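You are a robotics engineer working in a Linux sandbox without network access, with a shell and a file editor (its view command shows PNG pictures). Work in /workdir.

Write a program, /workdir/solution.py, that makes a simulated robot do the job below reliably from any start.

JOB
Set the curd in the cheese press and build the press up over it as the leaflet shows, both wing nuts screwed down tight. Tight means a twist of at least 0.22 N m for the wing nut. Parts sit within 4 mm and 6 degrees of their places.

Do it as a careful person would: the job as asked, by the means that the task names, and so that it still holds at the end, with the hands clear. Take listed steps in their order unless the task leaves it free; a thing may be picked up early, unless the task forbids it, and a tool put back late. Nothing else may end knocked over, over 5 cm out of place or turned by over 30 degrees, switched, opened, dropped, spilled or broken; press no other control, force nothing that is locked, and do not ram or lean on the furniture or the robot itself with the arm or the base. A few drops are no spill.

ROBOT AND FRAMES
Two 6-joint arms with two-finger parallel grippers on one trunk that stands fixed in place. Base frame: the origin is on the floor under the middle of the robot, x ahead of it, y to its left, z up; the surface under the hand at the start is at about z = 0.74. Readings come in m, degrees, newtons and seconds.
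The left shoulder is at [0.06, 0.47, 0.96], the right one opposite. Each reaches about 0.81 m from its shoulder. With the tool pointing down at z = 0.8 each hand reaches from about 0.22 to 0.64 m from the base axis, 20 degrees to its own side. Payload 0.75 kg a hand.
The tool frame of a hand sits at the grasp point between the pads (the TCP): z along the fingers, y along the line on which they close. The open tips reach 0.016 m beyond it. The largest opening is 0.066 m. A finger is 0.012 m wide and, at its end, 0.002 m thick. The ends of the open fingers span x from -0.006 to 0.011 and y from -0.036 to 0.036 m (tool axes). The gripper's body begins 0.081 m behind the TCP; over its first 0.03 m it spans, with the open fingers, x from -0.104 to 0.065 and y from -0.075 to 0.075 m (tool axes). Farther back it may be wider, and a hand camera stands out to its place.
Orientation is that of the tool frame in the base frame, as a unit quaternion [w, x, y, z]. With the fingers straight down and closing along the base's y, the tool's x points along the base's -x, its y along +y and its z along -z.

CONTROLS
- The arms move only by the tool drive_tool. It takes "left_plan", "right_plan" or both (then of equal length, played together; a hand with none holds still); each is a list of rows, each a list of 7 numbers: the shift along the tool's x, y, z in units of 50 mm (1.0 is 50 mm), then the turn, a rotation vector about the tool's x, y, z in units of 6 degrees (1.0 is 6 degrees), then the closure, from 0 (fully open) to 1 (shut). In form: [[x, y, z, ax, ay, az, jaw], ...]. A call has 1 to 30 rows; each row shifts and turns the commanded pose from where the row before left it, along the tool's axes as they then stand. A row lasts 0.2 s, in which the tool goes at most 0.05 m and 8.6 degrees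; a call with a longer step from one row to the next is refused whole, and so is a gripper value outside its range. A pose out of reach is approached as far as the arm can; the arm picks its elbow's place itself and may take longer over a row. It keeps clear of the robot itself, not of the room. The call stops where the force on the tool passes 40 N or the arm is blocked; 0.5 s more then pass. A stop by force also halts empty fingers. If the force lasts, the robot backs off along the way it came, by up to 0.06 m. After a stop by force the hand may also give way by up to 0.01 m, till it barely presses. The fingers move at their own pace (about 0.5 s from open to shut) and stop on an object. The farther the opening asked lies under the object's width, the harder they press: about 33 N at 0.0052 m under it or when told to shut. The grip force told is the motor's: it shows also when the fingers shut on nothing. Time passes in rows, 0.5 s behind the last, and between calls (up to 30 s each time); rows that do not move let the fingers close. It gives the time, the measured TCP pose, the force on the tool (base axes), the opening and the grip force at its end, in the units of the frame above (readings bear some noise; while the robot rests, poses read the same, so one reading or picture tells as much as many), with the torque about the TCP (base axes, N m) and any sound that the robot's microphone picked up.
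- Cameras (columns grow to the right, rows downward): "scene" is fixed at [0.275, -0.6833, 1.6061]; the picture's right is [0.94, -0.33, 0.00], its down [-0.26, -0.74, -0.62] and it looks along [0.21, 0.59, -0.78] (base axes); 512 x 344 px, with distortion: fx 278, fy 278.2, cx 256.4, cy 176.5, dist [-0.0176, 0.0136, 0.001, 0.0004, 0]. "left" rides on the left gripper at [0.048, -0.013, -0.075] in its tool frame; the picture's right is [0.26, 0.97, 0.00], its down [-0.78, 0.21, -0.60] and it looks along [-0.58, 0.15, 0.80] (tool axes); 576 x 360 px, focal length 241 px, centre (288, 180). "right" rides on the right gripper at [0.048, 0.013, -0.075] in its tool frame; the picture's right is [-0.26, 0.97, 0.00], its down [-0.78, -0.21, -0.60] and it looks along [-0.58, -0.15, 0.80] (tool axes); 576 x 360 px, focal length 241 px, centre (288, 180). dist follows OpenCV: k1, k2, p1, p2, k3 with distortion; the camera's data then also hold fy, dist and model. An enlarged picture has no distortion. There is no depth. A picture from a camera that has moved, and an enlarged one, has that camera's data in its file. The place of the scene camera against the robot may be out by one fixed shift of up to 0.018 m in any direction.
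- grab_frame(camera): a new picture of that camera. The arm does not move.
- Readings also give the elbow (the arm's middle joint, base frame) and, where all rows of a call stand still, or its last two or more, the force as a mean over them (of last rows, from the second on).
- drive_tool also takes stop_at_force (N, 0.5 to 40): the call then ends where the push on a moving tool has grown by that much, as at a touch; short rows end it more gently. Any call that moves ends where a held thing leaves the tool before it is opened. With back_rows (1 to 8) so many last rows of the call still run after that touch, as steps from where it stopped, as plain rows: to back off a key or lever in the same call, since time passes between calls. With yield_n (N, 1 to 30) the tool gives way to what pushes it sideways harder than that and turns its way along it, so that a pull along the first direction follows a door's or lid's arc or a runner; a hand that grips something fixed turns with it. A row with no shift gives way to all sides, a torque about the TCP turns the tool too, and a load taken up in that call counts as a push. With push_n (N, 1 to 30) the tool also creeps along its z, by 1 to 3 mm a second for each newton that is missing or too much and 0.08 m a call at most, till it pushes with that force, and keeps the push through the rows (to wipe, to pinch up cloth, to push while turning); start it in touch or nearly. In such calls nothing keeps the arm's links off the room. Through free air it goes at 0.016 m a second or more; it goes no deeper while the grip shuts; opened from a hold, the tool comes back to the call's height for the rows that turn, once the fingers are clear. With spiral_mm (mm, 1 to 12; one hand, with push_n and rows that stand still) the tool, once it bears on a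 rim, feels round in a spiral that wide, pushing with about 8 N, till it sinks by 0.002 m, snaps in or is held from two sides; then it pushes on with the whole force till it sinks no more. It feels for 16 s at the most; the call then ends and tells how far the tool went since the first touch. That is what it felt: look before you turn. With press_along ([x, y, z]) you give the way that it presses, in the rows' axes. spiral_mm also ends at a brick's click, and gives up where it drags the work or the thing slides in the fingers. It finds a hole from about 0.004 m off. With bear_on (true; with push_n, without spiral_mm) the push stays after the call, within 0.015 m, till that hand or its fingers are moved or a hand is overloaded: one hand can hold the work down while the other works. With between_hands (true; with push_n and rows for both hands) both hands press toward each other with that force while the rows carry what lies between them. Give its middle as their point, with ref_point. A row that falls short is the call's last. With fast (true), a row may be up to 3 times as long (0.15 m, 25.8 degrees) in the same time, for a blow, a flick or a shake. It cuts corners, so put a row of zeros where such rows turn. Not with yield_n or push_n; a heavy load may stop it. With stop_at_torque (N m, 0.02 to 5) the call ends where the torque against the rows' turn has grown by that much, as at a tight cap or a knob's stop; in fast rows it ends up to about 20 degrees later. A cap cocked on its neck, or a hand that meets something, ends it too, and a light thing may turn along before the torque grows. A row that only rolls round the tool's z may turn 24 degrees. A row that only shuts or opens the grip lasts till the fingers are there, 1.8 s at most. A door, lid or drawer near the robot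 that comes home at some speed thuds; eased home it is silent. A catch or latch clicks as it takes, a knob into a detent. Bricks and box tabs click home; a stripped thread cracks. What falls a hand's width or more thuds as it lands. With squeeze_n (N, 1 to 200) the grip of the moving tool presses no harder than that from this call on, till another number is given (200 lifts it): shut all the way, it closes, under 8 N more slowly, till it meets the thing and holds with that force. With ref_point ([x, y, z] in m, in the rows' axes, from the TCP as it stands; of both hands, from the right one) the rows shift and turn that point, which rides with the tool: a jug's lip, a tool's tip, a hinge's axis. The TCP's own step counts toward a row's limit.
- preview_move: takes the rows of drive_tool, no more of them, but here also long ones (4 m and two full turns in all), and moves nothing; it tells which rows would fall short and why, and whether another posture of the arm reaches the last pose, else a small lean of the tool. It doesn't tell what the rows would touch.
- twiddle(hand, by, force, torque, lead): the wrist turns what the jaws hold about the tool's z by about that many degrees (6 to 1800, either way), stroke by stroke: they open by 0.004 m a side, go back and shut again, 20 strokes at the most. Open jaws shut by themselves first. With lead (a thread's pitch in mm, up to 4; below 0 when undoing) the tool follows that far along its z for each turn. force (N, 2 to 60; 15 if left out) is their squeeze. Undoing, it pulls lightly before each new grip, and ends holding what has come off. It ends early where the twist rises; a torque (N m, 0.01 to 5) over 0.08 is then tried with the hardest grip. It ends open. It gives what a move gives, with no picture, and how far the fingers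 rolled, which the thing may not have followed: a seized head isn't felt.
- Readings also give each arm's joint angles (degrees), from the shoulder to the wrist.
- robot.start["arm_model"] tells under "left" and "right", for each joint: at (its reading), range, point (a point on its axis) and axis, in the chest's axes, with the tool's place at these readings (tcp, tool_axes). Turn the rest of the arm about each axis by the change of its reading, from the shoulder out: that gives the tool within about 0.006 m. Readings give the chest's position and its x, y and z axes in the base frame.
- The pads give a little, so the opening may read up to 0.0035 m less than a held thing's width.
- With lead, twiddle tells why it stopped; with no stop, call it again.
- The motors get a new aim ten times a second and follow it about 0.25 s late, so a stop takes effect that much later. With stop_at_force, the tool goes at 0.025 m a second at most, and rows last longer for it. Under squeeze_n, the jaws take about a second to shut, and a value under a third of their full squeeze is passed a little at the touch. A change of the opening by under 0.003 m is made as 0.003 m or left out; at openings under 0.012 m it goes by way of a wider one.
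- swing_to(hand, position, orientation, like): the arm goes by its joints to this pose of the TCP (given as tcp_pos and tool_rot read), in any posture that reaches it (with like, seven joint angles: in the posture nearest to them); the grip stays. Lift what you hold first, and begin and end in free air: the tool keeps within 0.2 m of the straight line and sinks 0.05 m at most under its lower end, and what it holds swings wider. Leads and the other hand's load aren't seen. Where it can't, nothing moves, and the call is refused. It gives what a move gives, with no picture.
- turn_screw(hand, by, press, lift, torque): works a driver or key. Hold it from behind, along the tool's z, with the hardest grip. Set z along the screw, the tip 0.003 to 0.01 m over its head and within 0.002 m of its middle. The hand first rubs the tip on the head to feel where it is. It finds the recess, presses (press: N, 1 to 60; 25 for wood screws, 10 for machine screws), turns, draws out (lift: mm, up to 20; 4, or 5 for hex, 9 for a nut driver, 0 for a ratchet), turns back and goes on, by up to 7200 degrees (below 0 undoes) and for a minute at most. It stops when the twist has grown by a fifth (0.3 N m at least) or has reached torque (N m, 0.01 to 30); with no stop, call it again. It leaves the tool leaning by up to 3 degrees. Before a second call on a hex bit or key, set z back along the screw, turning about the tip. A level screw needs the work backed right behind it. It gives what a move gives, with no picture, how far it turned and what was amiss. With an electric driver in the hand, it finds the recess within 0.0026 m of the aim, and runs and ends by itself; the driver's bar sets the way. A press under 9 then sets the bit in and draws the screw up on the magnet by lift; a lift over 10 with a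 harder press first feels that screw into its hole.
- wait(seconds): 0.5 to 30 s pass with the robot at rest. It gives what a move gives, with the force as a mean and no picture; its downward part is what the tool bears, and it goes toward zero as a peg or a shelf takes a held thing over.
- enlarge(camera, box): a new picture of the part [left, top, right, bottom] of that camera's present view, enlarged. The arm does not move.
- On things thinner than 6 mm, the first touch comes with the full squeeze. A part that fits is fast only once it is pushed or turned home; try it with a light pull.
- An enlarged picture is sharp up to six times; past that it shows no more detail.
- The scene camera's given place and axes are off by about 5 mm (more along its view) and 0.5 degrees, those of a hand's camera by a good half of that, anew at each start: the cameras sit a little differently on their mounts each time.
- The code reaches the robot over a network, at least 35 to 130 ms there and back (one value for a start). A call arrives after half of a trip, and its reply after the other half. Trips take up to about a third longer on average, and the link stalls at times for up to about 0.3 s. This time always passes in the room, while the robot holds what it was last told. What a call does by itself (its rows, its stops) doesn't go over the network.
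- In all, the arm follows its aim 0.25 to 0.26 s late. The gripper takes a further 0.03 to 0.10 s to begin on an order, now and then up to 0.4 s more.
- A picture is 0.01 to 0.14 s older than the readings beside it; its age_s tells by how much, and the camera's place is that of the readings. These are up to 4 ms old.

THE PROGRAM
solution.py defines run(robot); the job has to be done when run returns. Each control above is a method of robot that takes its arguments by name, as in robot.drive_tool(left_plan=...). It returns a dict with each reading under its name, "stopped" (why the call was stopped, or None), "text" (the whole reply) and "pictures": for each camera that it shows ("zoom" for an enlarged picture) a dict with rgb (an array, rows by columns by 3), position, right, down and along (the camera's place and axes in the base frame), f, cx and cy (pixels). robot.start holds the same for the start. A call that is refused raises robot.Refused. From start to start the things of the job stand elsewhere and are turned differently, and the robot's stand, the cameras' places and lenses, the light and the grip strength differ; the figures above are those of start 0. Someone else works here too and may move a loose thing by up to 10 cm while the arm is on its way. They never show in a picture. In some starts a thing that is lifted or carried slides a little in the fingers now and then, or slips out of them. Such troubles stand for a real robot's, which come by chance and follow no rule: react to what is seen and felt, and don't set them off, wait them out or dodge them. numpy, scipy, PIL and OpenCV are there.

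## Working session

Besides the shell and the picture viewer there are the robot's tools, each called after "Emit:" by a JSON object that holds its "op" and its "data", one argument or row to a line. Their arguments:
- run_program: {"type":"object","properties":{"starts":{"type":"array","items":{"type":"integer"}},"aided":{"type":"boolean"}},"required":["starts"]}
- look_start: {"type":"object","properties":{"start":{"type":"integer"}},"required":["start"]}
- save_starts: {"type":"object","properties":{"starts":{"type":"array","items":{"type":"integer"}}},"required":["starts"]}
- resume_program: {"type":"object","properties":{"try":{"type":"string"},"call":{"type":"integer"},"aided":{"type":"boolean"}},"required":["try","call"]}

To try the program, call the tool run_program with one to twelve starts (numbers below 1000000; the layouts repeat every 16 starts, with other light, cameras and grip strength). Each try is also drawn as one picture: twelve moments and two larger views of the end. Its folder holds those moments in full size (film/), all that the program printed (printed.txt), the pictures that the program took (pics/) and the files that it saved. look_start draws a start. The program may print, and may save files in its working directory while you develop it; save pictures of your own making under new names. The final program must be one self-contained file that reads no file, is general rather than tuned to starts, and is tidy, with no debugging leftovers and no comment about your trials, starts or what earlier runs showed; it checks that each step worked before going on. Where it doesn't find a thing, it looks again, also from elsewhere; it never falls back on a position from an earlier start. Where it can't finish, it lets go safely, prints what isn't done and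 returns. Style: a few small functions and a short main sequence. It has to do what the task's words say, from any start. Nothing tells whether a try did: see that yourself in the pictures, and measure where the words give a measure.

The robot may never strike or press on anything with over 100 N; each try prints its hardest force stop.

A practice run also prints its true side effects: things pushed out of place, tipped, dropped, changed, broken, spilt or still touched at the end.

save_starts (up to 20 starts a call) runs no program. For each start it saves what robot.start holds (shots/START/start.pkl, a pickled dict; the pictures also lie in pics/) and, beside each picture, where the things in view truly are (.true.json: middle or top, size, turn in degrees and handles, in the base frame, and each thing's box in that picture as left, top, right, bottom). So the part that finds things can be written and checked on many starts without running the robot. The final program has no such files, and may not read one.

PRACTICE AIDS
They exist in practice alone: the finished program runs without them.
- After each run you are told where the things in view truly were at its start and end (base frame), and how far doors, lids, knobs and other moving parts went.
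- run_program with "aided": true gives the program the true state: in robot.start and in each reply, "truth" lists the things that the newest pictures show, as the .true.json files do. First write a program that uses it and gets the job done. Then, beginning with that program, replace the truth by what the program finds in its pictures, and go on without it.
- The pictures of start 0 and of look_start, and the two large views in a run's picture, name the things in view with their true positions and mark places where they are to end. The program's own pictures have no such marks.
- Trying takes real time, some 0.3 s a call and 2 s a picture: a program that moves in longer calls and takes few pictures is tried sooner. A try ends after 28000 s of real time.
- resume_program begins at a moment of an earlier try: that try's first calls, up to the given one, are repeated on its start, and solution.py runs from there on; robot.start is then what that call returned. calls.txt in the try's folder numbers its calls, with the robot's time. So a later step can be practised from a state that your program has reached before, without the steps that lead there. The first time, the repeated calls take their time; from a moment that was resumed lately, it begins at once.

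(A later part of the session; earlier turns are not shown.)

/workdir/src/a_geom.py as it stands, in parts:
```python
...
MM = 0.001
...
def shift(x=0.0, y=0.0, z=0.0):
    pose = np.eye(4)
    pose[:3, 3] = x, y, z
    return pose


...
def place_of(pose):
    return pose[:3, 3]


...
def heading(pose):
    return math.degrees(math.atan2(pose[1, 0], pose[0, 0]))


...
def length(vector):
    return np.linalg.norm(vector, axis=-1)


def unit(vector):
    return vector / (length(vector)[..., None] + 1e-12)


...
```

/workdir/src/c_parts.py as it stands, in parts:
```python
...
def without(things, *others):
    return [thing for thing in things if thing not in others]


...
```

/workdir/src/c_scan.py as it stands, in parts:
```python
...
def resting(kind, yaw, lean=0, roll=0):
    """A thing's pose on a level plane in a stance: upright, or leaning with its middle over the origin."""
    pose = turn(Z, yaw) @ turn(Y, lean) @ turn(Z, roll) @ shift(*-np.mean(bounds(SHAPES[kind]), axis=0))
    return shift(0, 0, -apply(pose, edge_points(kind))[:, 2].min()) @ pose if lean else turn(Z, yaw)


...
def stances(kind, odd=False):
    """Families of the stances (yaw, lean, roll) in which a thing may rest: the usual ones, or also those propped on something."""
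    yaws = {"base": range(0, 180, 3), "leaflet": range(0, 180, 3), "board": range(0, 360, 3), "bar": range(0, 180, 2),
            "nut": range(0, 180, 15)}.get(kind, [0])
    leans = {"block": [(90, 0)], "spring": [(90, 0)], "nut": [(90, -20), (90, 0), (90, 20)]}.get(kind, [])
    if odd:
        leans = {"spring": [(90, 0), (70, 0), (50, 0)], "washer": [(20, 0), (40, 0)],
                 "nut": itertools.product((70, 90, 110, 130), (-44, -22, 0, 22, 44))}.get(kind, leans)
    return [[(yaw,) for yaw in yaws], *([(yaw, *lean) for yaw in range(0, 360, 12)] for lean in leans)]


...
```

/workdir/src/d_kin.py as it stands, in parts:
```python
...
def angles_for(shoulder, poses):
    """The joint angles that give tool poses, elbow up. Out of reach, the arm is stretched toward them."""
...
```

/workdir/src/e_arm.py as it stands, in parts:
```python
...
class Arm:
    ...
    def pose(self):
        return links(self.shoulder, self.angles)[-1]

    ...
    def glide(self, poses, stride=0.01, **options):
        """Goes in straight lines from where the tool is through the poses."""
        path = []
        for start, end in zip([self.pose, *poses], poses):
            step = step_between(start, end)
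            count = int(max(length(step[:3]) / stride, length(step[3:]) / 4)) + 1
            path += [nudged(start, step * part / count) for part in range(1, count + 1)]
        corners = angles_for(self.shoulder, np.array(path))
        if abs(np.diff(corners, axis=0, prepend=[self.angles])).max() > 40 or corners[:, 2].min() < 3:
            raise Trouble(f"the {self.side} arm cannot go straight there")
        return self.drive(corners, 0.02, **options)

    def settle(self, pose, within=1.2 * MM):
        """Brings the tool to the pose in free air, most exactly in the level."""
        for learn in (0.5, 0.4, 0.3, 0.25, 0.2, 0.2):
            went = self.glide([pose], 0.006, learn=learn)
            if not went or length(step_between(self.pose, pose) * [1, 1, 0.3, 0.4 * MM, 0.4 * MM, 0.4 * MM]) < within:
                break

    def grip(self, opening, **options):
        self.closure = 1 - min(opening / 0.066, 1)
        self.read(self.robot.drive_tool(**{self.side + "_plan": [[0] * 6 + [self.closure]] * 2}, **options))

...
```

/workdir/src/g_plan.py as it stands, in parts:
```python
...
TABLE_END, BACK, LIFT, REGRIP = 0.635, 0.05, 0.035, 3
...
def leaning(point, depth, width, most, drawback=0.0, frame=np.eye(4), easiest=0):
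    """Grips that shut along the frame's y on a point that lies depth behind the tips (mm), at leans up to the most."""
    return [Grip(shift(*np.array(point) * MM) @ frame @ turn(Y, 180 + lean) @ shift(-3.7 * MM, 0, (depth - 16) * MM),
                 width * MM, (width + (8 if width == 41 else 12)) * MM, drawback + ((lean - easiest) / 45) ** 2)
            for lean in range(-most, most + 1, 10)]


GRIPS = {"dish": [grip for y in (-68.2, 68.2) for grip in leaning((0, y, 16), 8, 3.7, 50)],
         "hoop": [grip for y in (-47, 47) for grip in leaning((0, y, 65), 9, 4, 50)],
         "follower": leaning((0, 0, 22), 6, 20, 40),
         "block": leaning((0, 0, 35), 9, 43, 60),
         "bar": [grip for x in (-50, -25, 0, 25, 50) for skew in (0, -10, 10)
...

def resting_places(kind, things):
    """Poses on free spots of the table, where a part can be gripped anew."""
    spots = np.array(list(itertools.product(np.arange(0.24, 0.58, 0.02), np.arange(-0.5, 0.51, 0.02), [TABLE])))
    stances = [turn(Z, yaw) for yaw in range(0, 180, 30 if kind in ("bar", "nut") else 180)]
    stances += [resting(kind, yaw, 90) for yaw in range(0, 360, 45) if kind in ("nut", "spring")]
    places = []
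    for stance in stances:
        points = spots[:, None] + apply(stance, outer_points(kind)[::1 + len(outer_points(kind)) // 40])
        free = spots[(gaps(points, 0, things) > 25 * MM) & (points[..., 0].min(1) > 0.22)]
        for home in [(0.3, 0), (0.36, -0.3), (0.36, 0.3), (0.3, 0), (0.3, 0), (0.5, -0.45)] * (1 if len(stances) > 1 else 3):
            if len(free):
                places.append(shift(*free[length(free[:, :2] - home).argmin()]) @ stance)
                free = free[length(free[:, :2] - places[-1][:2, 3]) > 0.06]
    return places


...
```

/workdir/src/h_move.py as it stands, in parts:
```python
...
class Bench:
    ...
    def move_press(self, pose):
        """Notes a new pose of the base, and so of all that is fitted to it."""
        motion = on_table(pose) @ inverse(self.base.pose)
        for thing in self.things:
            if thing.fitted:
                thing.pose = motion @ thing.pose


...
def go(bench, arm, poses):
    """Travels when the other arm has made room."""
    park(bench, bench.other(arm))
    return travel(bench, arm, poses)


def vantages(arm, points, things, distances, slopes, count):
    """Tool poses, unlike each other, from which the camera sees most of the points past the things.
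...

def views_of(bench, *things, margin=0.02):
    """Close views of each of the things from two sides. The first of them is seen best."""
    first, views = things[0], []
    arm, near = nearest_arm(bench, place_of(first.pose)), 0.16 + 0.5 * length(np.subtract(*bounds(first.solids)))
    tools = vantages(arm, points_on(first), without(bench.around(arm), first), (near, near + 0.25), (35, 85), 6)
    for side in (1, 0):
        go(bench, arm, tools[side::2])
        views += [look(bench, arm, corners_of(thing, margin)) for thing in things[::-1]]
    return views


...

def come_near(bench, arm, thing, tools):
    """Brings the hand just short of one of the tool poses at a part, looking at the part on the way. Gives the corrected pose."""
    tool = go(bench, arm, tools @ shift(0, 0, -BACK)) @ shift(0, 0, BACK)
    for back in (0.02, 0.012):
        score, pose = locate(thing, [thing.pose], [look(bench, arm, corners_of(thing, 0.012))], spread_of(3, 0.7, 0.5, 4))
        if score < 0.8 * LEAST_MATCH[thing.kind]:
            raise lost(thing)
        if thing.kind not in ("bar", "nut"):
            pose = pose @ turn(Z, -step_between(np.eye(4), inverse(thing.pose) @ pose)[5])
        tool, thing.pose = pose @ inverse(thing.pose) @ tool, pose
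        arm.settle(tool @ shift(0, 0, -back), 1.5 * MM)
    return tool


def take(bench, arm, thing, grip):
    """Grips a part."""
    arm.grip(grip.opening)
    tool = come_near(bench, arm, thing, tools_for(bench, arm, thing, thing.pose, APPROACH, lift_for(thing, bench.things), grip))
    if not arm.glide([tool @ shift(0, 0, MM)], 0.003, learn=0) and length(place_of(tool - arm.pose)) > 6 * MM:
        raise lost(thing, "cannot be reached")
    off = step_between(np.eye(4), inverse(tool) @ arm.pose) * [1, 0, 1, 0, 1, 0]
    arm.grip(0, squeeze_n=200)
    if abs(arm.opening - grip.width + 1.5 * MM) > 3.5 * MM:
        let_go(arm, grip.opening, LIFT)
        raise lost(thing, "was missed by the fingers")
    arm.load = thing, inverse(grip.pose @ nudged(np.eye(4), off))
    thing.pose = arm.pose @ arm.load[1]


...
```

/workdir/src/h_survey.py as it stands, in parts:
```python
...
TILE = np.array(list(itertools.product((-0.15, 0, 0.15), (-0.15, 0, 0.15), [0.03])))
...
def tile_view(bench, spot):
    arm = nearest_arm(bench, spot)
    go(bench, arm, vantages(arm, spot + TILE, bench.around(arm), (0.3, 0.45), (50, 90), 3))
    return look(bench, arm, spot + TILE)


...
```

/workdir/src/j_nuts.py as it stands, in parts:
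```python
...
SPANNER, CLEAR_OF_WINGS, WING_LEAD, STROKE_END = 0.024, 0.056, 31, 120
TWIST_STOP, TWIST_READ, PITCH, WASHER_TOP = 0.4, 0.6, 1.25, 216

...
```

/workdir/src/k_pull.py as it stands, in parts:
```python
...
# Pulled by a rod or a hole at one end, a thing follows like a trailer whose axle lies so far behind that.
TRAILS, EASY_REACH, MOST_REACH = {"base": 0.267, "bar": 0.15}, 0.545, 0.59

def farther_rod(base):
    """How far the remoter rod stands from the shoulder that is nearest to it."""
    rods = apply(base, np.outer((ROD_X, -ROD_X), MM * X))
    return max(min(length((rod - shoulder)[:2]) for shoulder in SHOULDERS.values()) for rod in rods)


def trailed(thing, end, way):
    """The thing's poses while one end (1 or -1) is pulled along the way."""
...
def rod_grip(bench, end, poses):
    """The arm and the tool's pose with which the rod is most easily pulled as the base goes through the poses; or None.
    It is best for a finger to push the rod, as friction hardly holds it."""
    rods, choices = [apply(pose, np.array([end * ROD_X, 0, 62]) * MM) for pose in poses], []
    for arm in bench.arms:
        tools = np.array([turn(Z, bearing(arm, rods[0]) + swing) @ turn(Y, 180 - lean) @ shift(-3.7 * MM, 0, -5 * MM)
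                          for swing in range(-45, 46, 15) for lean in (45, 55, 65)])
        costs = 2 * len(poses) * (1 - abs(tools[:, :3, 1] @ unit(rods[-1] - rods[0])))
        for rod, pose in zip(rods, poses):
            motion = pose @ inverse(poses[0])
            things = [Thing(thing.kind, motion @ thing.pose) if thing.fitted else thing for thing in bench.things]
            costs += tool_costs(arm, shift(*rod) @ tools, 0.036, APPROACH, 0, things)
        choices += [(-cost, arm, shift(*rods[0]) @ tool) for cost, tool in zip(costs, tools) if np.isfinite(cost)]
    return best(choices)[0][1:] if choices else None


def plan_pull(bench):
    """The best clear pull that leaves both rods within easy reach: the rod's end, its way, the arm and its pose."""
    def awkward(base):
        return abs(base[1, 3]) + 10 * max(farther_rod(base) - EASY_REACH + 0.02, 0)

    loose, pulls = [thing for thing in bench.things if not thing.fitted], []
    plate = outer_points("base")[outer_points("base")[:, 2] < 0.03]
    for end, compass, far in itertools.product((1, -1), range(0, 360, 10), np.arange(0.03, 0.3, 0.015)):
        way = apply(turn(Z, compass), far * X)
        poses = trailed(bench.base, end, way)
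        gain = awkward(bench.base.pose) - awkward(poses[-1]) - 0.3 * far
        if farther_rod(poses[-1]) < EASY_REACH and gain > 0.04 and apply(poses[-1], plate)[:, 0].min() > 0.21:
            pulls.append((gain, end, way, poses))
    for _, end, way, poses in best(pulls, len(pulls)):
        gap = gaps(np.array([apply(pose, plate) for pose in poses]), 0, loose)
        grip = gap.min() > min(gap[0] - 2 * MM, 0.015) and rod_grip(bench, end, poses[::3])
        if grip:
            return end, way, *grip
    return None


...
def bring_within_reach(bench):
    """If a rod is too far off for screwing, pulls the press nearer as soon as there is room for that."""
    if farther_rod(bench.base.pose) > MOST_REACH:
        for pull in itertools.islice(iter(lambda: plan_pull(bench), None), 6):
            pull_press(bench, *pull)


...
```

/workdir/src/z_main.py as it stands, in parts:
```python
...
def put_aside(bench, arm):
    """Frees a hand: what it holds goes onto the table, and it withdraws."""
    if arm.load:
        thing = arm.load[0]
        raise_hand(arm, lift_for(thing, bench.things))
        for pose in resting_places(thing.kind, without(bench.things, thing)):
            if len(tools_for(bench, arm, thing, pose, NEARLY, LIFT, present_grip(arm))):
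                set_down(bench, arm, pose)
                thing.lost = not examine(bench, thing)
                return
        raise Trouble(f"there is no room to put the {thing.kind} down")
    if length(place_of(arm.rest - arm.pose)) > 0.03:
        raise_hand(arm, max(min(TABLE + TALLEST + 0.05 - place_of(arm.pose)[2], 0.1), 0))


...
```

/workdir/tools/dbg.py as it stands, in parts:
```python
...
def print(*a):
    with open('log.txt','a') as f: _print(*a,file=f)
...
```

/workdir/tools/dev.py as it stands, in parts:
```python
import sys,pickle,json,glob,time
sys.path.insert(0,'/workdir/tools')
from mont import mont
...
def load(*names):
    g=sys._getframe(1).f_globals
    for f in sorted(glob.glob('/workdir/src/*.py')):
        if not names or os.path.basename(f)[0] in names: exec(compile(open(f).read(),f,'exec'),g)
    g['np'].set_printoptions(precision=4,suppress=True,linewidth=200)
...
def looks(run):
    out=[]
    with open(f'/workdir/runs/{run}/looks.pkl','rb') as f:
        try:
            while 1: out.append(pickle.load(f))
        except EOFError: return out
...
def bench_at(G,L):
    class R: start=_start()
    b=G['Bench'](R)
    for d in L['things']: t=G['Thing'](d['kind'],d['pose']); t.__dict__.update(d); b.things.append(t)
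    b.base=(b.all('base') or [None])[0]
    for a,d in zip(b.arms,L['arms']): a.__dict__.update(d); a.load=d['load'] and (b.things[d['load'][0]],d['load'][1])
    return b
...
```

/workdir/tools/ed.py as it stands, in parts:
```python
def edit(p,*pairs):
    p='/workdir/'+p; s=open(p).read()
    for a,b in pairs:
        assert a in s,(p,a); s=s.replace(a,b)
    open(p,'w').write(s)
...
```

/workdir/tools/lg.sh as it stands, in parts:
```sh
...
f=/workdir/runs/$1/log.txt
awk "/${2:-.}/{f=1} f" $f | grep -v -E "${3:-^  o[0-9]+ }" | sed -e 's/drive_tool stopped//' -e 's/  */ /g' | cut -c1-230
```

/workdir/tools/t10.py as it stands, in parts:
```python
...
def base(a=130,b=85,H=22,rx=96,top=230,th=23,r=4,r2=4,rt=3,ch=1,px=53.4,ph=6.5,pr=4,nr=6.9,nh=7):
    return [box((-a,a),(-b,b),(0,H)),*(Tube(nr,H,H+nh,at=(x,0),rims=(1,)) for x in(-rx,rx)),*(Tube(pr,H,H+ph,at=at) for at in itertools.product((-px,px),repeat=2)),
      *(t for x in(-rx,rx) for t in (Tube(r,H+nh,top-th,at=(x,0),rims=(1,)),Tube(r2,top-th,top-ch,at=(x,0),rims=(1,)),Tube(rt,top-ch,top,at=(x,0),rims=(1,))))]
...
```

```bash
cd /workdir; grep -v -E "^  o[0-9]+ " runs/043_start73/log.txt | awk '/PLAN nut/{f=1} f' | sed -e 's/  */ /g' -e 's/drive_tool stopped//' | cut -c1-210 | grep -v "^ close nut" | head -84
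```

```text
PLAN nut [ 385. -409. 16.] tilt 89 yaw 48 right lean 60 [-9. 0. 25.] final call 883
 mouth [ 2.76 -2.78 -0.49] q [ 38. 52. 44. 60. 88. -96.]
 sink 227.6 [-0.92 1.18 0.22 0.34 0.01] F [-0.2 -0.9 2.8] m 0.47 o230 call 905
 sink 223.0 [-1.27 1.03 1.09 0.97 -0.04] F [ 3. -0.3 6.7] m 0.36 o231 call 907
 sighted nut foot 224.8 [ 94.4 0.7 224.4] tilt 1.2 o235
 TRUTH [0.359, -0.091] -97.0 washer[-95, 0, 213]/0 washer[95, 2, 213]/0 nut[-95, -1, 223]/0 t 1844
PLAN nut [ 365. -503. 8.] tilt 88 yaw 97 right lean 70 [15. 0. 17.] final call 917
TROUBLE the nut was missed by the fingers call 928 in ['persist', 'fit_part', 'take', 'lost']
 close base [363. -94. 118.] -> ['base 1.79 [364. -92. 0.] tilt 1 yaw 83'] call 933
 examined base True [364. -92. 0.] tilt 0 yaw 83 moved [1. 1. 0.] call 933
 close board [ 414. -381. 11.] -> ['board 1.87 [ 421. -373. 0.] tilt 0 yaw -88'] call 937
 examined board True [ 421. -373. 0.] tilt 0 yaw -88 moved [7. 8. 0.] call 937
SURVEY errors leaflet ?, board ?, nut 12 call 947 t 1925
PLAN nut [ 375. -497. 8.] tilt 90 yaw -109 right lean 60 [14. 0. 20.] final call 947
TROUBLE the nut was missed by the fingers call 958 in ['persist', 'fit_part', 'take', 'lost']
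 close base [364. -92. 118.] -> ['base 1.85 [364. -92. -1.] tilt 0 yaw 83'] call 963
 examined base True [364. -92. 0.] tilt 0 yaw 83 moved [-0. -0. 0.] call 963
 close board [ 421. -373. 11.] -> ['board 1.85 [ 430. -368. 0.] tilt 0 yaw -83'] call 967
 examined board True [ 430. -368. 0.] tilt 0 yaw -83 moved [9. 5. 0.] call 967
SURVEY errors leaflet ?, board ?, nut 26 call 977 t 2007
PLAN nut [ 384. -493. 11.] tilt 91 yaw -139 right lean 90 [18. -4. 6.] via [ 0.32 -0.29 0.75] call 977
 examined nut True [ 325. -290. 8.] tilt 90 yaw 180 moved [ 5. 0. -0.] call 997
PLAN nut [ 325. -290. 8.] tilt 90 yaw 180 right lean 70 [15. 0. 17.] final call 997
 mouth [ 0.61 -1.18 1.06] q [ 15. 34. 83. 65. 101. 56.]
 sink 233.0 [0.17 0.32 1.07 0.08 0.09] F [ 0.8 -1. 7.5] m 0.62 o263 call 1017
 sink 226.1 [-0.35 -0.34 0.08 -0.06 0.06] F [-2. -0.2 2.5] m 0.58 o264 call 1020
 sighted nut foot 223.0 [-97.1 -0.4 222.8] tilt 1.4 o268
 TRUTH [0.359, -0.091] -97.0 washer[95, 2, 213]/0 nut[95, 1, 223]/0 nut[-95, -1, 223]/0 t 2108
 sighted nut foot 223.5 [ 94.2 0.5 223.2] tilt 0.7 o272
 stroke left 8 from z 223.5 yaw 151 seen [ 0.1 0.8 0.8 -0.2] False end torque 0.1 true before [(213, 53.0, 0), (223, -120.0, 0)] call 1048 t 2158
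 stroke left 8 from z 222.9 yaw -27 seen [ 0.4 0.7 1. -13.6] False end torque 0.17 true before [(213, 53.0, 0), (222, 49.0, 0)] call 1056 t 2196
 stroke left 8 from z 222.3 yaw 154 seen [ 0.2 0.6 1.2 -14.2] False end torque 0.16 true before [(213, 53.0, 0), (222, -130.0, 0)] call 1067 t 2229
 stroke left 8 from z 221.7 yaw -26 seen [ 0.5 0.8 1.2 -10.3] False end torque 0.19 true before [(213, 53.0, 0), (221, 54.0, 0)] call 1075 t 2259
 stroke left 8 from z 221.1 yaw 154 seen [ 0. 0.8 0.5 -12.8] False end torque 0.19 true before [(213, 53.0, 0), (220, -129.0, 0)] call 1083 t 2288
 stroke left 8 from z 220.5 yaw -27 seen [ 0.2 0.8 0.9 -12.5] False end torque 0.12 true before [(213, 53.0, 0), (220, 51.0, 0)] call 1091 t 2318
 stroke left 8 from z 220.0 yaw 154 seen [ -0.1 0.3 0.3 -12.7] False end torque 0.18 true before [(213, 53.0, 0), (219, -128.0, 0)] call 1099 t 2346
 stroke left 8 from z 219.4 yaw -27 seen [ 0. 0.7 0.8 -15.9] False end torque 0.19 true before [(213, 53.0, 0), (218, 48.0, 0)] call 1109 t 2379
 stroke left 8 from z 218.8 yaw 153 seen [ 0.3 0.9 0.6 -14.3] False end torque 0.13 true before [(213, 53.0, 0), (218, -130.0, 0)] call 1117 t 2414
 stroke left 8 from z 218.2 yaw -27 seen [ 0.4 0.7 0.9 -13.5] False end torque 0.16 true before [(213, 53.0, 0), (217, 50.0, 0)] call 1125 t 2448
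 stroke left 8 from z 217.7 yaw 153 seen [ -0.2 0.5 0.1 -14.9] False end torque 0.17 true before [(213, 53.0, 0), (217, -131.0, 0)] call 1134 t 2482
 sighted nut foot 217.1 [ 94.2 1. 217. ] tilt 0.9 o287
 sighted nut foot 223.3 [-96.7 -0.4 223. ] tilt 1.2 o291
 stroke right 0 from z 223.3 yaw -52 seen [-0.5 0.8 0.9 -0.4] False end torque 0.15 true before [(213, -52.0, 0), (223, -142.0, 0)] call 1161 t 2545
 stroke right 0 from z 222.6 yaw 74 seen [-0.5 0.8 0.4 -9.1] False end torque 0.13 true before [(213, -52.0, 0), (222, -26.0, 0)] call 1169 t 2577
 stroke right 0 from z 222.0 yaw -106 seen [-0.3 0.7 0.3 -9.5] False end torque 0.16 true before [(213, -52.0, 0), (221, 154.0, 0)] call 1177 t 2608
 stroke right 0 from z 221.4 yaw 74 seen [-0.7 0.6 0.6 -8.8] False end torque 0.15 true before [(213, -52.0, 0), (221, -26.0, 0)] call 1185 t 2642
 stroke right 0 from z 220.8 yaw -106 seen [-0.7 0.7 0. -9. ] False end torque 0.14 true before [(213, -52.0, 0), (220, 154.0, 0)] call 1193 t 2676
 stroke right 0 from z 220.2 yaw 74 seen [-0.6 0.6 0.4 -9.1] False end torque 0.14 true before [(213, -52.0, 0), (220, -26.0, 0)] call 1202 t 2706
 stroke right 0 from z 219.6 yaw -106 seen [-0.5 0.6 0.3 -9.1] False end torque 0.14 true before [(213, -52.0, 0), (219, 154.0, 0)] call 1210 t 2739
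 stroke right 0 from z 219.1 yaw 74 seen [-0.5 0.7 0.3 -9.8] False end torque 0.13 true before [(213, -52.0, 0), (218, -26.0, 0)] call 1218 t 2774
 stroke right 0 from z 218.5 yaw -106 seen [-0.7 0.5 0.2 -9.4] False end torque 0.18 true before [(213, -52.0, 0), (218, 154.0, 0)] call 1226 t 2805
 stroke right 0 from z 217.9 yaw 74 seen [-0.7 0.5 0.2 -9. ] False end torque 0.13 true before [(213, -52.0, 0), (217, -26.0, 0)] call 1234 t 2834
 stroke right 0 from z 217.3 yaw -106 seen [-0.6 0.7 -0. -8.9] False end torque 0.17 true before [(213, -52.0, 0), (216, 154.0, 0)] call 1243 t 2863
 sighted nut foot 215.2 [-96.7 -0.3 215. ] tilt 0.4 o306
 sighted nut foot 217.5 [ 94.3 0.5 217.2] tilt 1.8 o310
 STOPPED call 1266 stopped in row 2 (left hand): the held thing left the tool; the commanded pose i of 2 [0.3706, 0.0074, 0.9771] [56.8, 38.8, 0.0, 47.6, -1.8, 86.9, -109.7]
 stroke left 8 from z 217.5 yaw 141 seen [0. 0.6 0.2 0.8] False end torque 0.26 true before [(213, 53.0, 0), (216, 51.0, 0)] call 1267 t 2913
 STOPPED call 1277 stopped in row 17 (left hand): the torque grew by the amount asked; the commande of 30 [0.3577, -0.006, 0.9817] [58.3, 39.1, 0.0, 46.3, -1.0, 86.9, -73.0]
 twist True [-0.02 0.09 0.67] went 0.2
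 stroke left 8 from z 216.9 yaw -26 seen [ -0. 0.6 0.4 -10.8] True end torque 0.16 true before [(212, 53.0, 0), (215, -126.0, 0)] call 1280 t 2943
TROUBLE the base is not where it was call 1288 in ['persist', 'tighten', 'sight_nut', 'sight_on_press']
 close base [362. -93. 118.] -> ['base 1.28 [319. -93. 1.] tilt 1 yaw 65'] call 1293
 examined base True [319. -93. 0.] tilt 0 yaw 65 moved [-43. 0. 0.] call 1293
SURVEY errors leaflet 41, board 43 call 1293 t 2963
 sighted nut foot 216.0 [ 95.7 0.4 215.6] tilt 1.3 o320
 STOPPED call 1306 stopped in row 12 (right hand): the torque grew by the amount asked; the command of 30 [0.3584, -0.0054, 0.98] [56.6, 40.8, 0.0, 43.2, 1.8, 92.3, 5.5]
 twist True [-0.31 -0.11 0.74] went 0.7
 STOPPED call 1308 stopped in row 2 (right hand): the held thing left the tool; the commanded pose of 2 [0.3591, -0.0065, 0.9814] [56.0, 39.5, 0.0, 45.5, 3.1, 90.5, -5.1]
 stroke right 4 from z 216.0 yaw -161 seen [-0.5 -0.2 0.3 -1.8] True end torque 0.22 true before [(212, 35.0, 0), (215, 108.0, 0)] call 1309 t 2983
 sighted nut foot 216.5 [-95.5 -0.6 216.3] tilt 0.8 o325
 STOPPED call 1326 stopped in row 2 (right hand): the held thing left the tool; the commanded pose of 2 [0.2777, -0.1821, 0.9785] [51.9, 2.5, 0.0, 102.8, 1.9, 75.1, 110.0]
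 stroke right 0 from z 216.5 yaw -133 seen [-0.7 1. 0. -1.1] False end torque 0.4 true before [(213, -70.0, 0), (216, -44.0, 0)] call 1327 t 3024
 STOPPED call 1333 stopped in row 18 (right hand): the torque grew by the amount asked; the command of 30 [0.2734, -0.1754, 0.9784] [53.1, 3.3, 0.0, 101.8, 1.8, 75.7, -34.6]
 twist True [0.18 0. 1.25] went 0.9
 STOPPED call 1336 stopped in row 2 (right hand): the held thing left the tool; the commanded pose of 2 [0.2737, -0.1756, 0.9784] [53.0, 3.3, 0.0, 101.7, 1.9, 75.7, -45.1]
 stroke right 0 from z 216.1 yaw 83 seen [-0.5 1. 0.8 -7.5] True end torque 0.09 true before [(212, -71.0, 0), (215, 166.0, 0)] call 1337 t 3042
 sighted nut foot 216.4 [ 95.5 -0.1 215.8] tilt 2.1 o331
 STOPPED call 1352 stopped in row 12 (right hand): the torque grew by the amount asked; the command of 30 [0.3597, -0.0062, 0.9795] [56.4, 41.1, 0.0, 42.8, 1.9, 92.8, 5.6]
 twist True [-0.25 -0.02 0.78] went 0.4
 STOPPED call 1354 stopped in row 2 (right hand): the held thing left the tool; the commanded pose of 2 [0.3593, -0.0062, 0.9773] [56.4, 40.8, 0.0, 43.7, 2.1, 92.0, -5.5]
 stroke right 4 from z 216.4 yaw -163 seen [-0.6 -0.1 0.6 0.3] True end torque 0.23 true before [(212, 33.0, 0), (215, 107.0, 0)] call 1355 t 3065
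 TRUTH [0.317, -0.091] -115.0 washer[95, -2, 212]/0 nut[95, -1, 215]/0 nut[-95, 1, 215]/0 t 3072
END [1360] t 3072
```

```bash
cd /workdir; cp -r src src_old43; cat tools/ed.py; cat > /tmp/e1.py <<'E'
import sys; sys.path.insert(0,'/workdir/tools')
from ed import *
edit('/workdir/src/c_scan.py',
('''"nut": [(90, -20), (90, 0), (90, 20)]}.get(kind, [])''','''"nut": [(90, -20), (90, 0), (90, 20), (180, 0)]}.get(kind, [])'''),
('''"nut": itertools.product((70, 90, 110, 130), (-44, -22, 0, 22, 44))}.get(kind, leans)''','''"nut": [*itertools.product((70, 90, 110, 130), (-44, -22, 0, 22, 44)), (180, 0)]}.get(kind, leans)'''))
edit('/workdir/src/g_plan.py',
('leaning((0, y, 16), 8, 3.7, 50)','leaning((0, y, 16), 8, 3.7, 60)'),
('leaning((0, y, 65), 9, 4, 50)','leaning((0, y, 65), 9, 4, 70)'),
('leaning((0, 0, 22), 6, 20, 40)','leaning((0, 0, 22), 6, 20, 60)'),
('leaning((0, 0, 35), 9, 43, 60)','leaning((0, 0, 35), 9, 43, 70)'),
('''def resting_places(kind, things):
    """Poses on free spots of the table, where a part can be gripped anew."""''','''def resting_places(kind, things, lean=None):
    """Poses on free spots of the table, where a part can be gripped anew: as it lies still, or else at the lean."""'''),
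('''    stances += [resting(kind, yaw, 90) for yaw in range(0, 360, 45) if kind in ("nut", "spring")]
''','''    stances += [resting(kind, yaw, lean or 90) for yaw in range(0, 360, 45) if lean or kind in ("nut", "spring")]
'''))
edit('/workdir/src/e_arm.py',
('''.max() > 40 or corners[:, 2].min() < 3:''','''.max() > 40 or corners[:, 2].min() < 3 or corners[-1, 4] < 8:'''))
edit('/workdir/src/h_move.py',
('''def views_of(bench''','''def visit(bench, arm, tools):
    """Takes an empty hand to a vantage, and its fingers out of the camera's way."""
    go(bench, arm, tools)
    if arm.opening < 0.05:
        arm.grip(0.066)


def views_of(bench'''),
('''        go(bench, arm, tools[side::2])''','''        visit(bench, arm, tools[side::2])'''),
('''def come_near(bench''','''def short_of(thing, tool, back):
    """The tool's pose so far before the one at a part: back along the fingers, but straight above a curved wall."""
    return shift(0, 0, back) @ tool if thing.kind in ("dish", "hoop") else tool @ shift(0, 0, -back)


def come_near(bench'''),
('''    tool = go(bench, arm, tools @ shift(0, 0, -BACK)) @ shift(0, 0, BACK)
''','''    tool = short_of(thing, go(bench, arm, short_of(thing, tools, BACK)), -BACK)
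'''),
('''        arm.settle(tool @ shift(0, 0, -back), 1.5 * MM)''','''        arm.settle(short_of(thing, tool, back), 1.5 * MM)'''),
('''arm.glide([tool @ shift(0, 0, MM)], 0.003''','''arm.glide([short_of(thing, tool, -MM)], 0.003'''),
('''    if abs(arm.opening - grip.width + 1.5 * MM) > 3.5 * MM:''','''    if not max(grip.width - 5 * MM, 0.8 * MM) < arm.opening < grip.width + 2 * MM:'''))
edit('/workdir/src/h_survey.py',
('''    go(bench, arm, vantages(arm, spot + TILE''','''    visit(bench, arm, vantages(arm, spot + TILE'''))
edit('/workdir/src/j_nuts.py',('= 0.4, 0.6, 1.25, 216','= 0.32, 0.55, 1.25, 216'))
edit('/workdir/src/z_main.py',
('''        for pose in resting_places(thing.kind, without(bench.things, thing)):
''','''        for pose in (pose for lean in (None, 30, 60) for pose in resting_places(thing.kind, without(bench.things, thing), lean)):
'''))
E
python3 /tmp/e1.py; cat > /tmp/p1.py <<'E'
import sys; sys.path.insert(0,'/workdir/tools')
from dev import *
load(); G=globals(); np.set_printoptions(precision=3,suppress=True)
for run,calls in (('043_start60',(321,336,351,608)),('043_start62',(252,267,282))):
    Ls=looks(run)
    for c in calls:
        L=[L for L in Ls if L['call']>c][0]; b=bench_at(G,L)
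        print(run,L['call'],place_of(b.base.pose),heading(b.base.pose),farther_rod(b.base.pose),[(t.kind,place_of(t.pose)[:2].round(2).tolist()) for t in b.things if not t.fitted and t.pose[1,3]>-.15])
        t=time.time(); p=plan_pull(b)
        if p:
            end,way,arm,tool=p; print('   ',end,way,arm.side,'way in tool',tool[:3,:3].T@unit(way),angles_for(arm.shoulder,tool).round(),'t %.1f'%(time.time()-t))
        else: print('    none t %.1f'%(time.time()-t))
E
OMP_NUM_THREADS=1 python3 /tmp/p1.py
```

```text
def edit(p,*pairs):
    p='/workdir/'+p; s=open(p).read()
    for a,b in pairs:
        assert a in s,(p,a); s=s.replace(a,b)
    open(p,'w').write(s)
def between(p,a,b,new):
    p='/workdir/'+p; s=open(p).read(); i=s.index(a); j=s.index(b,i+1) if b else len(s); open(p,'w').write(s[:i]+new+s[j:])
043_start60 333 [0.521 0.071 0.74 ] -7.634142361019918 0.6920711160863586 [('bar', [0.4, -0.12]), ('nut', [0.32, 0.03]), ('block', [0.23, 0.01])]
    -1 [-0.047  0.266  0.   ] left way in tool [ 0.562 -0.199 -0.803] [-31.  51.  89. -85.  46. 128.] t 1.1
043_start60 349 [0.512 0.098 0.74 ] -18.67980660973845 0.6761438642593535 [('bar', [0.4, -0.12]), ('nut', [0.32, 0.03]), ('block', [0.23, 0.01])]
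    -1 [-0.143  0.082  0.   ] left way in tool [ 0.301 -0.851 -0.43 ] [-26.  47.  97. -89.  46. 135.] t 0.7
043_start60 356 [0.515 0.075 0.74 ] -14.60439539850205 0.6898353666552859 [('bar', [0.4, -0.12]), ('nut', [0.32, 0.03]), ('block', [0.23, 0.01])]
    none t 1.0
043_start60 610 [0.514 0.075 0.74 ] -14.63511330355476 0.6889226907948739 [('nut', [0.32, 0.03]), ('spring', [0.26, 0.04])]
    none t 1.1
043_start62 264 [0.447 0.083 0.74 ] 148.91890461020665 0.6407949480733206 [('follower', [0.55, 0.51]), ('spring', [0.26, 0.1]), ('spring', [0.26, -0.02]), ('block', [0.26, 0.51])]
    1 [-0.026  0.148  0.   ] left way in tool [ 0.559 -0.222 -0.799] [-29.  43. 107. -92.  48. 143.] t 0.8
043_start62 280 [0.437 0.118 0.74 ] 138.8488714162937 0.6111505654580899 [('follower', [0.55, 0.51]), ('spring', [0.26, 0.1]), ('spring', [0.26, -0.02]), ('block', [0.26, 0.51])]
    -1 [-0.078  0.045  0.   ] right way in tool [-0.19   0.943  0.272] [ 41.  70.  48.  68.  33. -89.] t 0.9
043_start62 295 [0.402 0.15  0.74 ] 135.619414020737 0.5645314828248752 [('follower', [0.55, 0.51]), ('spring', [0.26, 0.1]), ('spring', [0.26, -0.02]), ('block', [0.26, 0.51])]
    1 [-0.042  0.015  0.   ] left way in tool [ 0.219 -0.924 -0.313] [-18.  37. 124. -96.  51. 157.] t 1.1Traceback (most recent call last):
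  File "/tmp/e1.py", line 3, in <module>
    edit('/workdir/src/c_scan.py',
    ~~~~^^^^^^^^^^^^^^^^^^^^^^^^^^
    ('''"nut": [(90, -20), (90, 0), (90, 20)]}.get(kind, [])''','''"nut": [(90, -20), (90, 0), (90, 20), (180, 0)]}.get(kind, [])'''),
    ^^^^^^^^^^^^^^^^^^^^^^^^^^^^^^^^^^^^^^^^^^^^^^^^^^^^^^^^^^^^^^^^^^^^^^^^^^^^^^^^^^^^^^^^^^^^^^^^^^^^^^^^^^^^^^^^^^^^^^^^^^^^^^^^^^
    ('''"nut": itertools.product((70, 90, 110, 130), (-44, -22, 0, 22, 44))}.get(kind, leans)''','''"nut": [*itertools.product((70, 90, 110, 130), (-44, -22, 0, 22, 44)), (180, 0)]}.get(kind, leans)'''))
    ^^^^^^^^^^^^^^^^^^^^^^^^^^^^^^^^^^^^^^^^^^^^^^^^^^^^^^^^^^^^^^^^^^^^^^^^^^^^^^^^^^^^^^^^^^^^^^^^^^^^^^^^^^^^^^^^^^^^^^^^^^^^^^^^^^^^^^^^^^^^^^^^^^^^^^^^^^^^^^^^^^^^^^^^^^^^^^^^^^^^^^^^^^^^^^^^^^^^^^^
  File "/workdir/tools/ed.py", line 2, in edit
    p='/workdir/'+p; s=open(p).read()
                       ~~~~^^^
FileNotFoundError: [Errno 2] No such file or directory: '/workdir//workdir/src/c_scan.py'
```

```bash
cd /workdir; sed -i "s#'/workdir/src/#'src/#" /tmp/e1.py; python3 /tmp/e1.py; cat > /tmp/e2.py <<'E'
import sys; sys.path.insert(0,'/workdir/tools')
from ed import *
edit('src/k_pull.py',
('''TRAILS, EASY_REACH, MOST_REACH = {"base": 0.267, "bar": 0.15}, 0.545, 0.59''','''TRAILS, EASY_REACH, MOST_REACH, LONGEST_PULL = {"base": 0.267, "bar": 0.15}, 0.545, 0.59, 0.1'''),
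('for swing in range(-45, 46, 15) for lean in (45, 55, 65)])','for swing in range(-75, 76, 15) for lean in (35, 45, 55, 65)])'),
('''    """The best clear pull that leaves both rods within easy reach: the rod's end, its way, the arm and its pose."""''',
'''    """The first leg of the best clear pull that leaves both rods within easy reach: the rod's end, its way, the arm and its pose."""'''),
('''        grip = gap.min() > min(gap[0] - 2 * MM, 0.015) and rod_grip(bench, end, poses[::3])
''','''        way = way / math.ceil(length(way) / LONGEST_PULL)
        grip = gap.min() > min(gap[0] - 2 * MM, 0.015) and rod_grip(bench, end, trailed(bench.base, end, way)[::6])
'''),
('None), 6):','None), 8):'))
E
python3 /tmp/e2.py; cat > /tmp/p1.py <<'E'
import sys; sys.path.insert(0,'/workdir/tools')
from dev import *
load(); G=globals(); np.set_printoptions(precision=3,suppress=True)
for run,calls in (('043_start60',(321,351,608)),('043_start62',(251,267,282)),('042_start46',(230,260,290,320))):
    Ls=looks(run)
    for c in calls:
        L=[L for L in Ls if L['call']<=c+(5 if c in(351,608) else 0)][-1]; b=bench_at(G,L)
        for t in b.things:
            if length(place_of(t.pose-b.base.pose)[:2])<.02: t.fitted=True
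        print(run,L['call'],[(t.kind,place_of(t.pose)[:2].round(2).tolist()) for t in b.things if not t.fitted and t.pose[1,3]>-.15])
        for k in range(8):
            t=time.time(); p=plan_pull(b); print('  ',place_of(b.base.pose),round(heading(b.base.pose)),'%.3f'%farther_rod(b.base.pose),end=' ')
            if p:
                end,way,arm,tool=p; print('   ',end,way,arm.side,'way in tool',tool[:3,:3].T@unit(way),angles_for(arm.shoulder,tool).round(),'t %.1f'%(time.time()-t))
                b.move_press(trailed(b.base,end,way)[-1])
            else: print('    none t %.1f'%(time.time()-t)); break
E
OMP_NUM_THREADS=1 python3 /tmp/p1.py
```

```text
043_start60 321 [('bar', [0.4, -0.12]), ('nut', [0.32, 0.03]), ('block', [0.23, 0.01])]
   [0.549 0.026 0.74 ] 7 0.727     -1 [-0.026  0.07   0.   ] left way in tool [ 0.091  0.987 -0.129] [ -65.   67.   54.   64.   62. -110.] t 1.5
   [0.523 0.072 0.74 ] -8 0.693     -1 [-0.016  0.089  0.   ] left way in tool [-0.038  0.998  0.054] [ -64.   56.   77.   70.   59. -124.] t 1.3
   [0.499 0.133 0.74 ] -25 0.647     -1 [-0.066  0.012  0.   ] left way in tool [-0.148 -0.966  0.212] [-19.  53.  84. -61.  69. 134.] t 0.8
   [0.435 0.15  0.74 ] -22 0.585     -1 [-0.075  0.     0.   ] left way in tool [-0.146 -0.967  0.209] [-21.  42. 109. -76.  57. 145.] t 0.8
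   [0.363 0.158 0.74 ] -17 0.520     none t 0.7
043_start60 356 [('bar', [0.4, -0.12]), ('nut', [0.32, 0.03]), ('block', [0.23, 0.01])]
   [0.515 0.075 0.74 ] -15 0.690     -1 [0.    0.075 0.   ] left way in tool [ 0.006  1.    -0.009] [ -62.   50.   92.   86.   46. -131.] t 1.4
   [0.506 0.127 0.74 ] -29 0.657     -1 [-0.074  0.013  0.   ] left way in tool [-0.141 -0.969  0.201] [-19.  54.  82. -61.  69. 133.] t 1.0
   [0.436 0.147 0.74 ] -25 0.588     -1 [-0.075  0.     0.   ] left way in tool [-0.143 -0.969  0.204] [-20.  43. 109. -76.  57. 145.] t 1.0
   [0.364 0.156 0.74 ] -19 0.524     none t 0.7
043_start60 612 [('nut', [0.32, 0.03]), ('spring', [0.26, 0.04])]
   [0.514 0.075 0.74 ] -15 0.689     -1 [0.    0.075 0.   ] left way in tool [ 0.006  1.    -0.009] [ -62.   49.   92.   86.   46. -131.] t 1.2
   [0.505 0.127 0.74 ] -29 0.657     -1 [-0.074  0.013  0.   ] left way in tool [-0.141 -0.969  0.201] [-19.  54.  83. -61.  69. 133.] t 0.7
   [0.435 0.147 0.74 ] -25 0.587     -1 [-0.075  0.     0.   ] left way in tool [-0.143 -0.969  0.204] [-20.  42. 109. -76.  57. 145.] t 0.8
   [0.363 0.157 0.74 ] -19 0.523     none t 0.7
043_start62 251 [('follower', [0.55, 0.51]), ('spring', [0.26, 0.1]), ('spring', [0.26, -0.02]), ('block', [0.26, 0.51])]
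   [0.456 0.035 0.74 ] 162 0.673     -1 [-0.012  0.069  0.   ] right way in tool [-0.38   0.435  0.816] [  34.   69.   57.   97.   36. -118.] t 0.8
   [0.439 0.081 0.74 ] 176 0.618     -1 [-0.021  0.056  0.   ] left way in tool [ 0.498 -0.495 -0.712] [-25.  70.  48. -63.  63. 107.] t 0.8
   [0.42  0.117 0.74 ] -172 0.567     -1 [-0.021  0.056  0.   ] left way in tool [ 0.429 -0.664 -0.613] [-20.  69.  50. -58.  75. 116.] t 0.8
   [0.405 0.153 0.74 ] -159 0.518     none t 0.7
043_start62 267 [('follower', [0.55, 0.51]), ('spring', [0.26, 0.1]), ('spring', [0.26, -0.02]), ('block', [0.26, 0.51])]
   [0.447 0.083 0.74 ] 149 0.641     1 [-0.013  0.074  0.   ] left way in tool [-0.022  0.999  0.031] [ -69.   47.   98.   74.   57. -137.] t 0.8
   [0.423 0.142 0.74 ] 138 0.585     -1 [-0.074  0.013  0.   ] right way in tool [-0.015  1.     0.021] [ 43.  72.  44.  65.  34. -86.] t 0.8
   [0.361 0.166 0.74 ] 128 0.523     none t 0.7
043_start62 282 [('follower', [0.55, 0.51]), ('spring', [0.26, 0.1]), ('spring', [0.26, -0.02]), ('block', [0.26, 0.51])]
   [0.437 0.118 0.74 ] 139 0.611     -1 [-0.078  0.045  0.   ] right way in tool [-0.19   0.943  0.272] [ 41.  70.  48.  68.  33. -89.] t 0.8
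   [0.364 0.168 0.74 ] 134 0.524     none t 0.7
042_start46 227 [('hoop', [0.52, 0.25]), ('follower', [0.55, 0.51]), ('spring', [0.26, 0.1]), ('spring', [0.26, -0.01]), ('block', [0.26, 0.51])]
   [0.456 0.034 0.74 ] 162 0.673     none t 1.1
042_start46 253 [('follower', [0.55, 0.51]), ('spring', [0.26, 0.1]), ('spring', [0.26, -0.01]), ('block', [0.26, 0.51])]
   [0.456 0.034 0.74 ] 162 0.673     -1 [-0.012  0.069  0.   ] right way in tool [-0.38   0.436  0.816] [  34.   69.   57.   97.   36. -118.] t 0.8
   [0.439 0.08  0.74 ] 176 0.618     -1 [-0.021  0.056  0.   ] left way in tool [ 0.498 -0.496 -0.711] [-25.  70.  48. -63.  63. 107.] t 0.7
   [0.419 0.116 0.74 ] -172 0.567     -1 [-0.021  0.056  0.   ] left way in tool [ 0.428 -0.665 -0.612] [-20.  69.  50. -58.  75. 116.] t 0.7
   [0.404 0.152 0.74 ] -159 0.518     none t 0.6
042_start46 282 [('follower', [0.55, 0.51]), ('spring', [0.26, 0.1]), ('spring', [0.26, -0.01]), ('block', [0.26, 0.51])]
   [0.441 0.089 0.74 ] 146 0.633     1 [-0.012  0.066  0.   ] left way in tool [-0.029  0.999  0.042] [ -69.   46.  100.   75.   57. -139.] t 0.8
   [0.419 0.144 0.74 ] 136 0.581     -1 [-0.074  0.013  0.   ] right way in tool [-0.018  0.999  0.026] [ 43.  71.  46.  67.  34. -87.] t 1.0
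   [0.358 0.168 0.74 ] 126 0.519     none t 0.7
042_start46 317 [('follower', [0.55, 0.51]), ('spring', [0.26, 0.1]), ('spring', [0.26, -0.01]), ('block', [0.26, 0.51])]
   [0.429 0.103 0.74 ] 140 0.616     -1 [-0.058  0.069  0.   ] right way in tool [-0.361  0.777  0.516] [ 40.  67.  54.  73.  33. -95.] t 0.9
   [0.367 0.167 0.74 ] 144 0.526     none t 0.8
```

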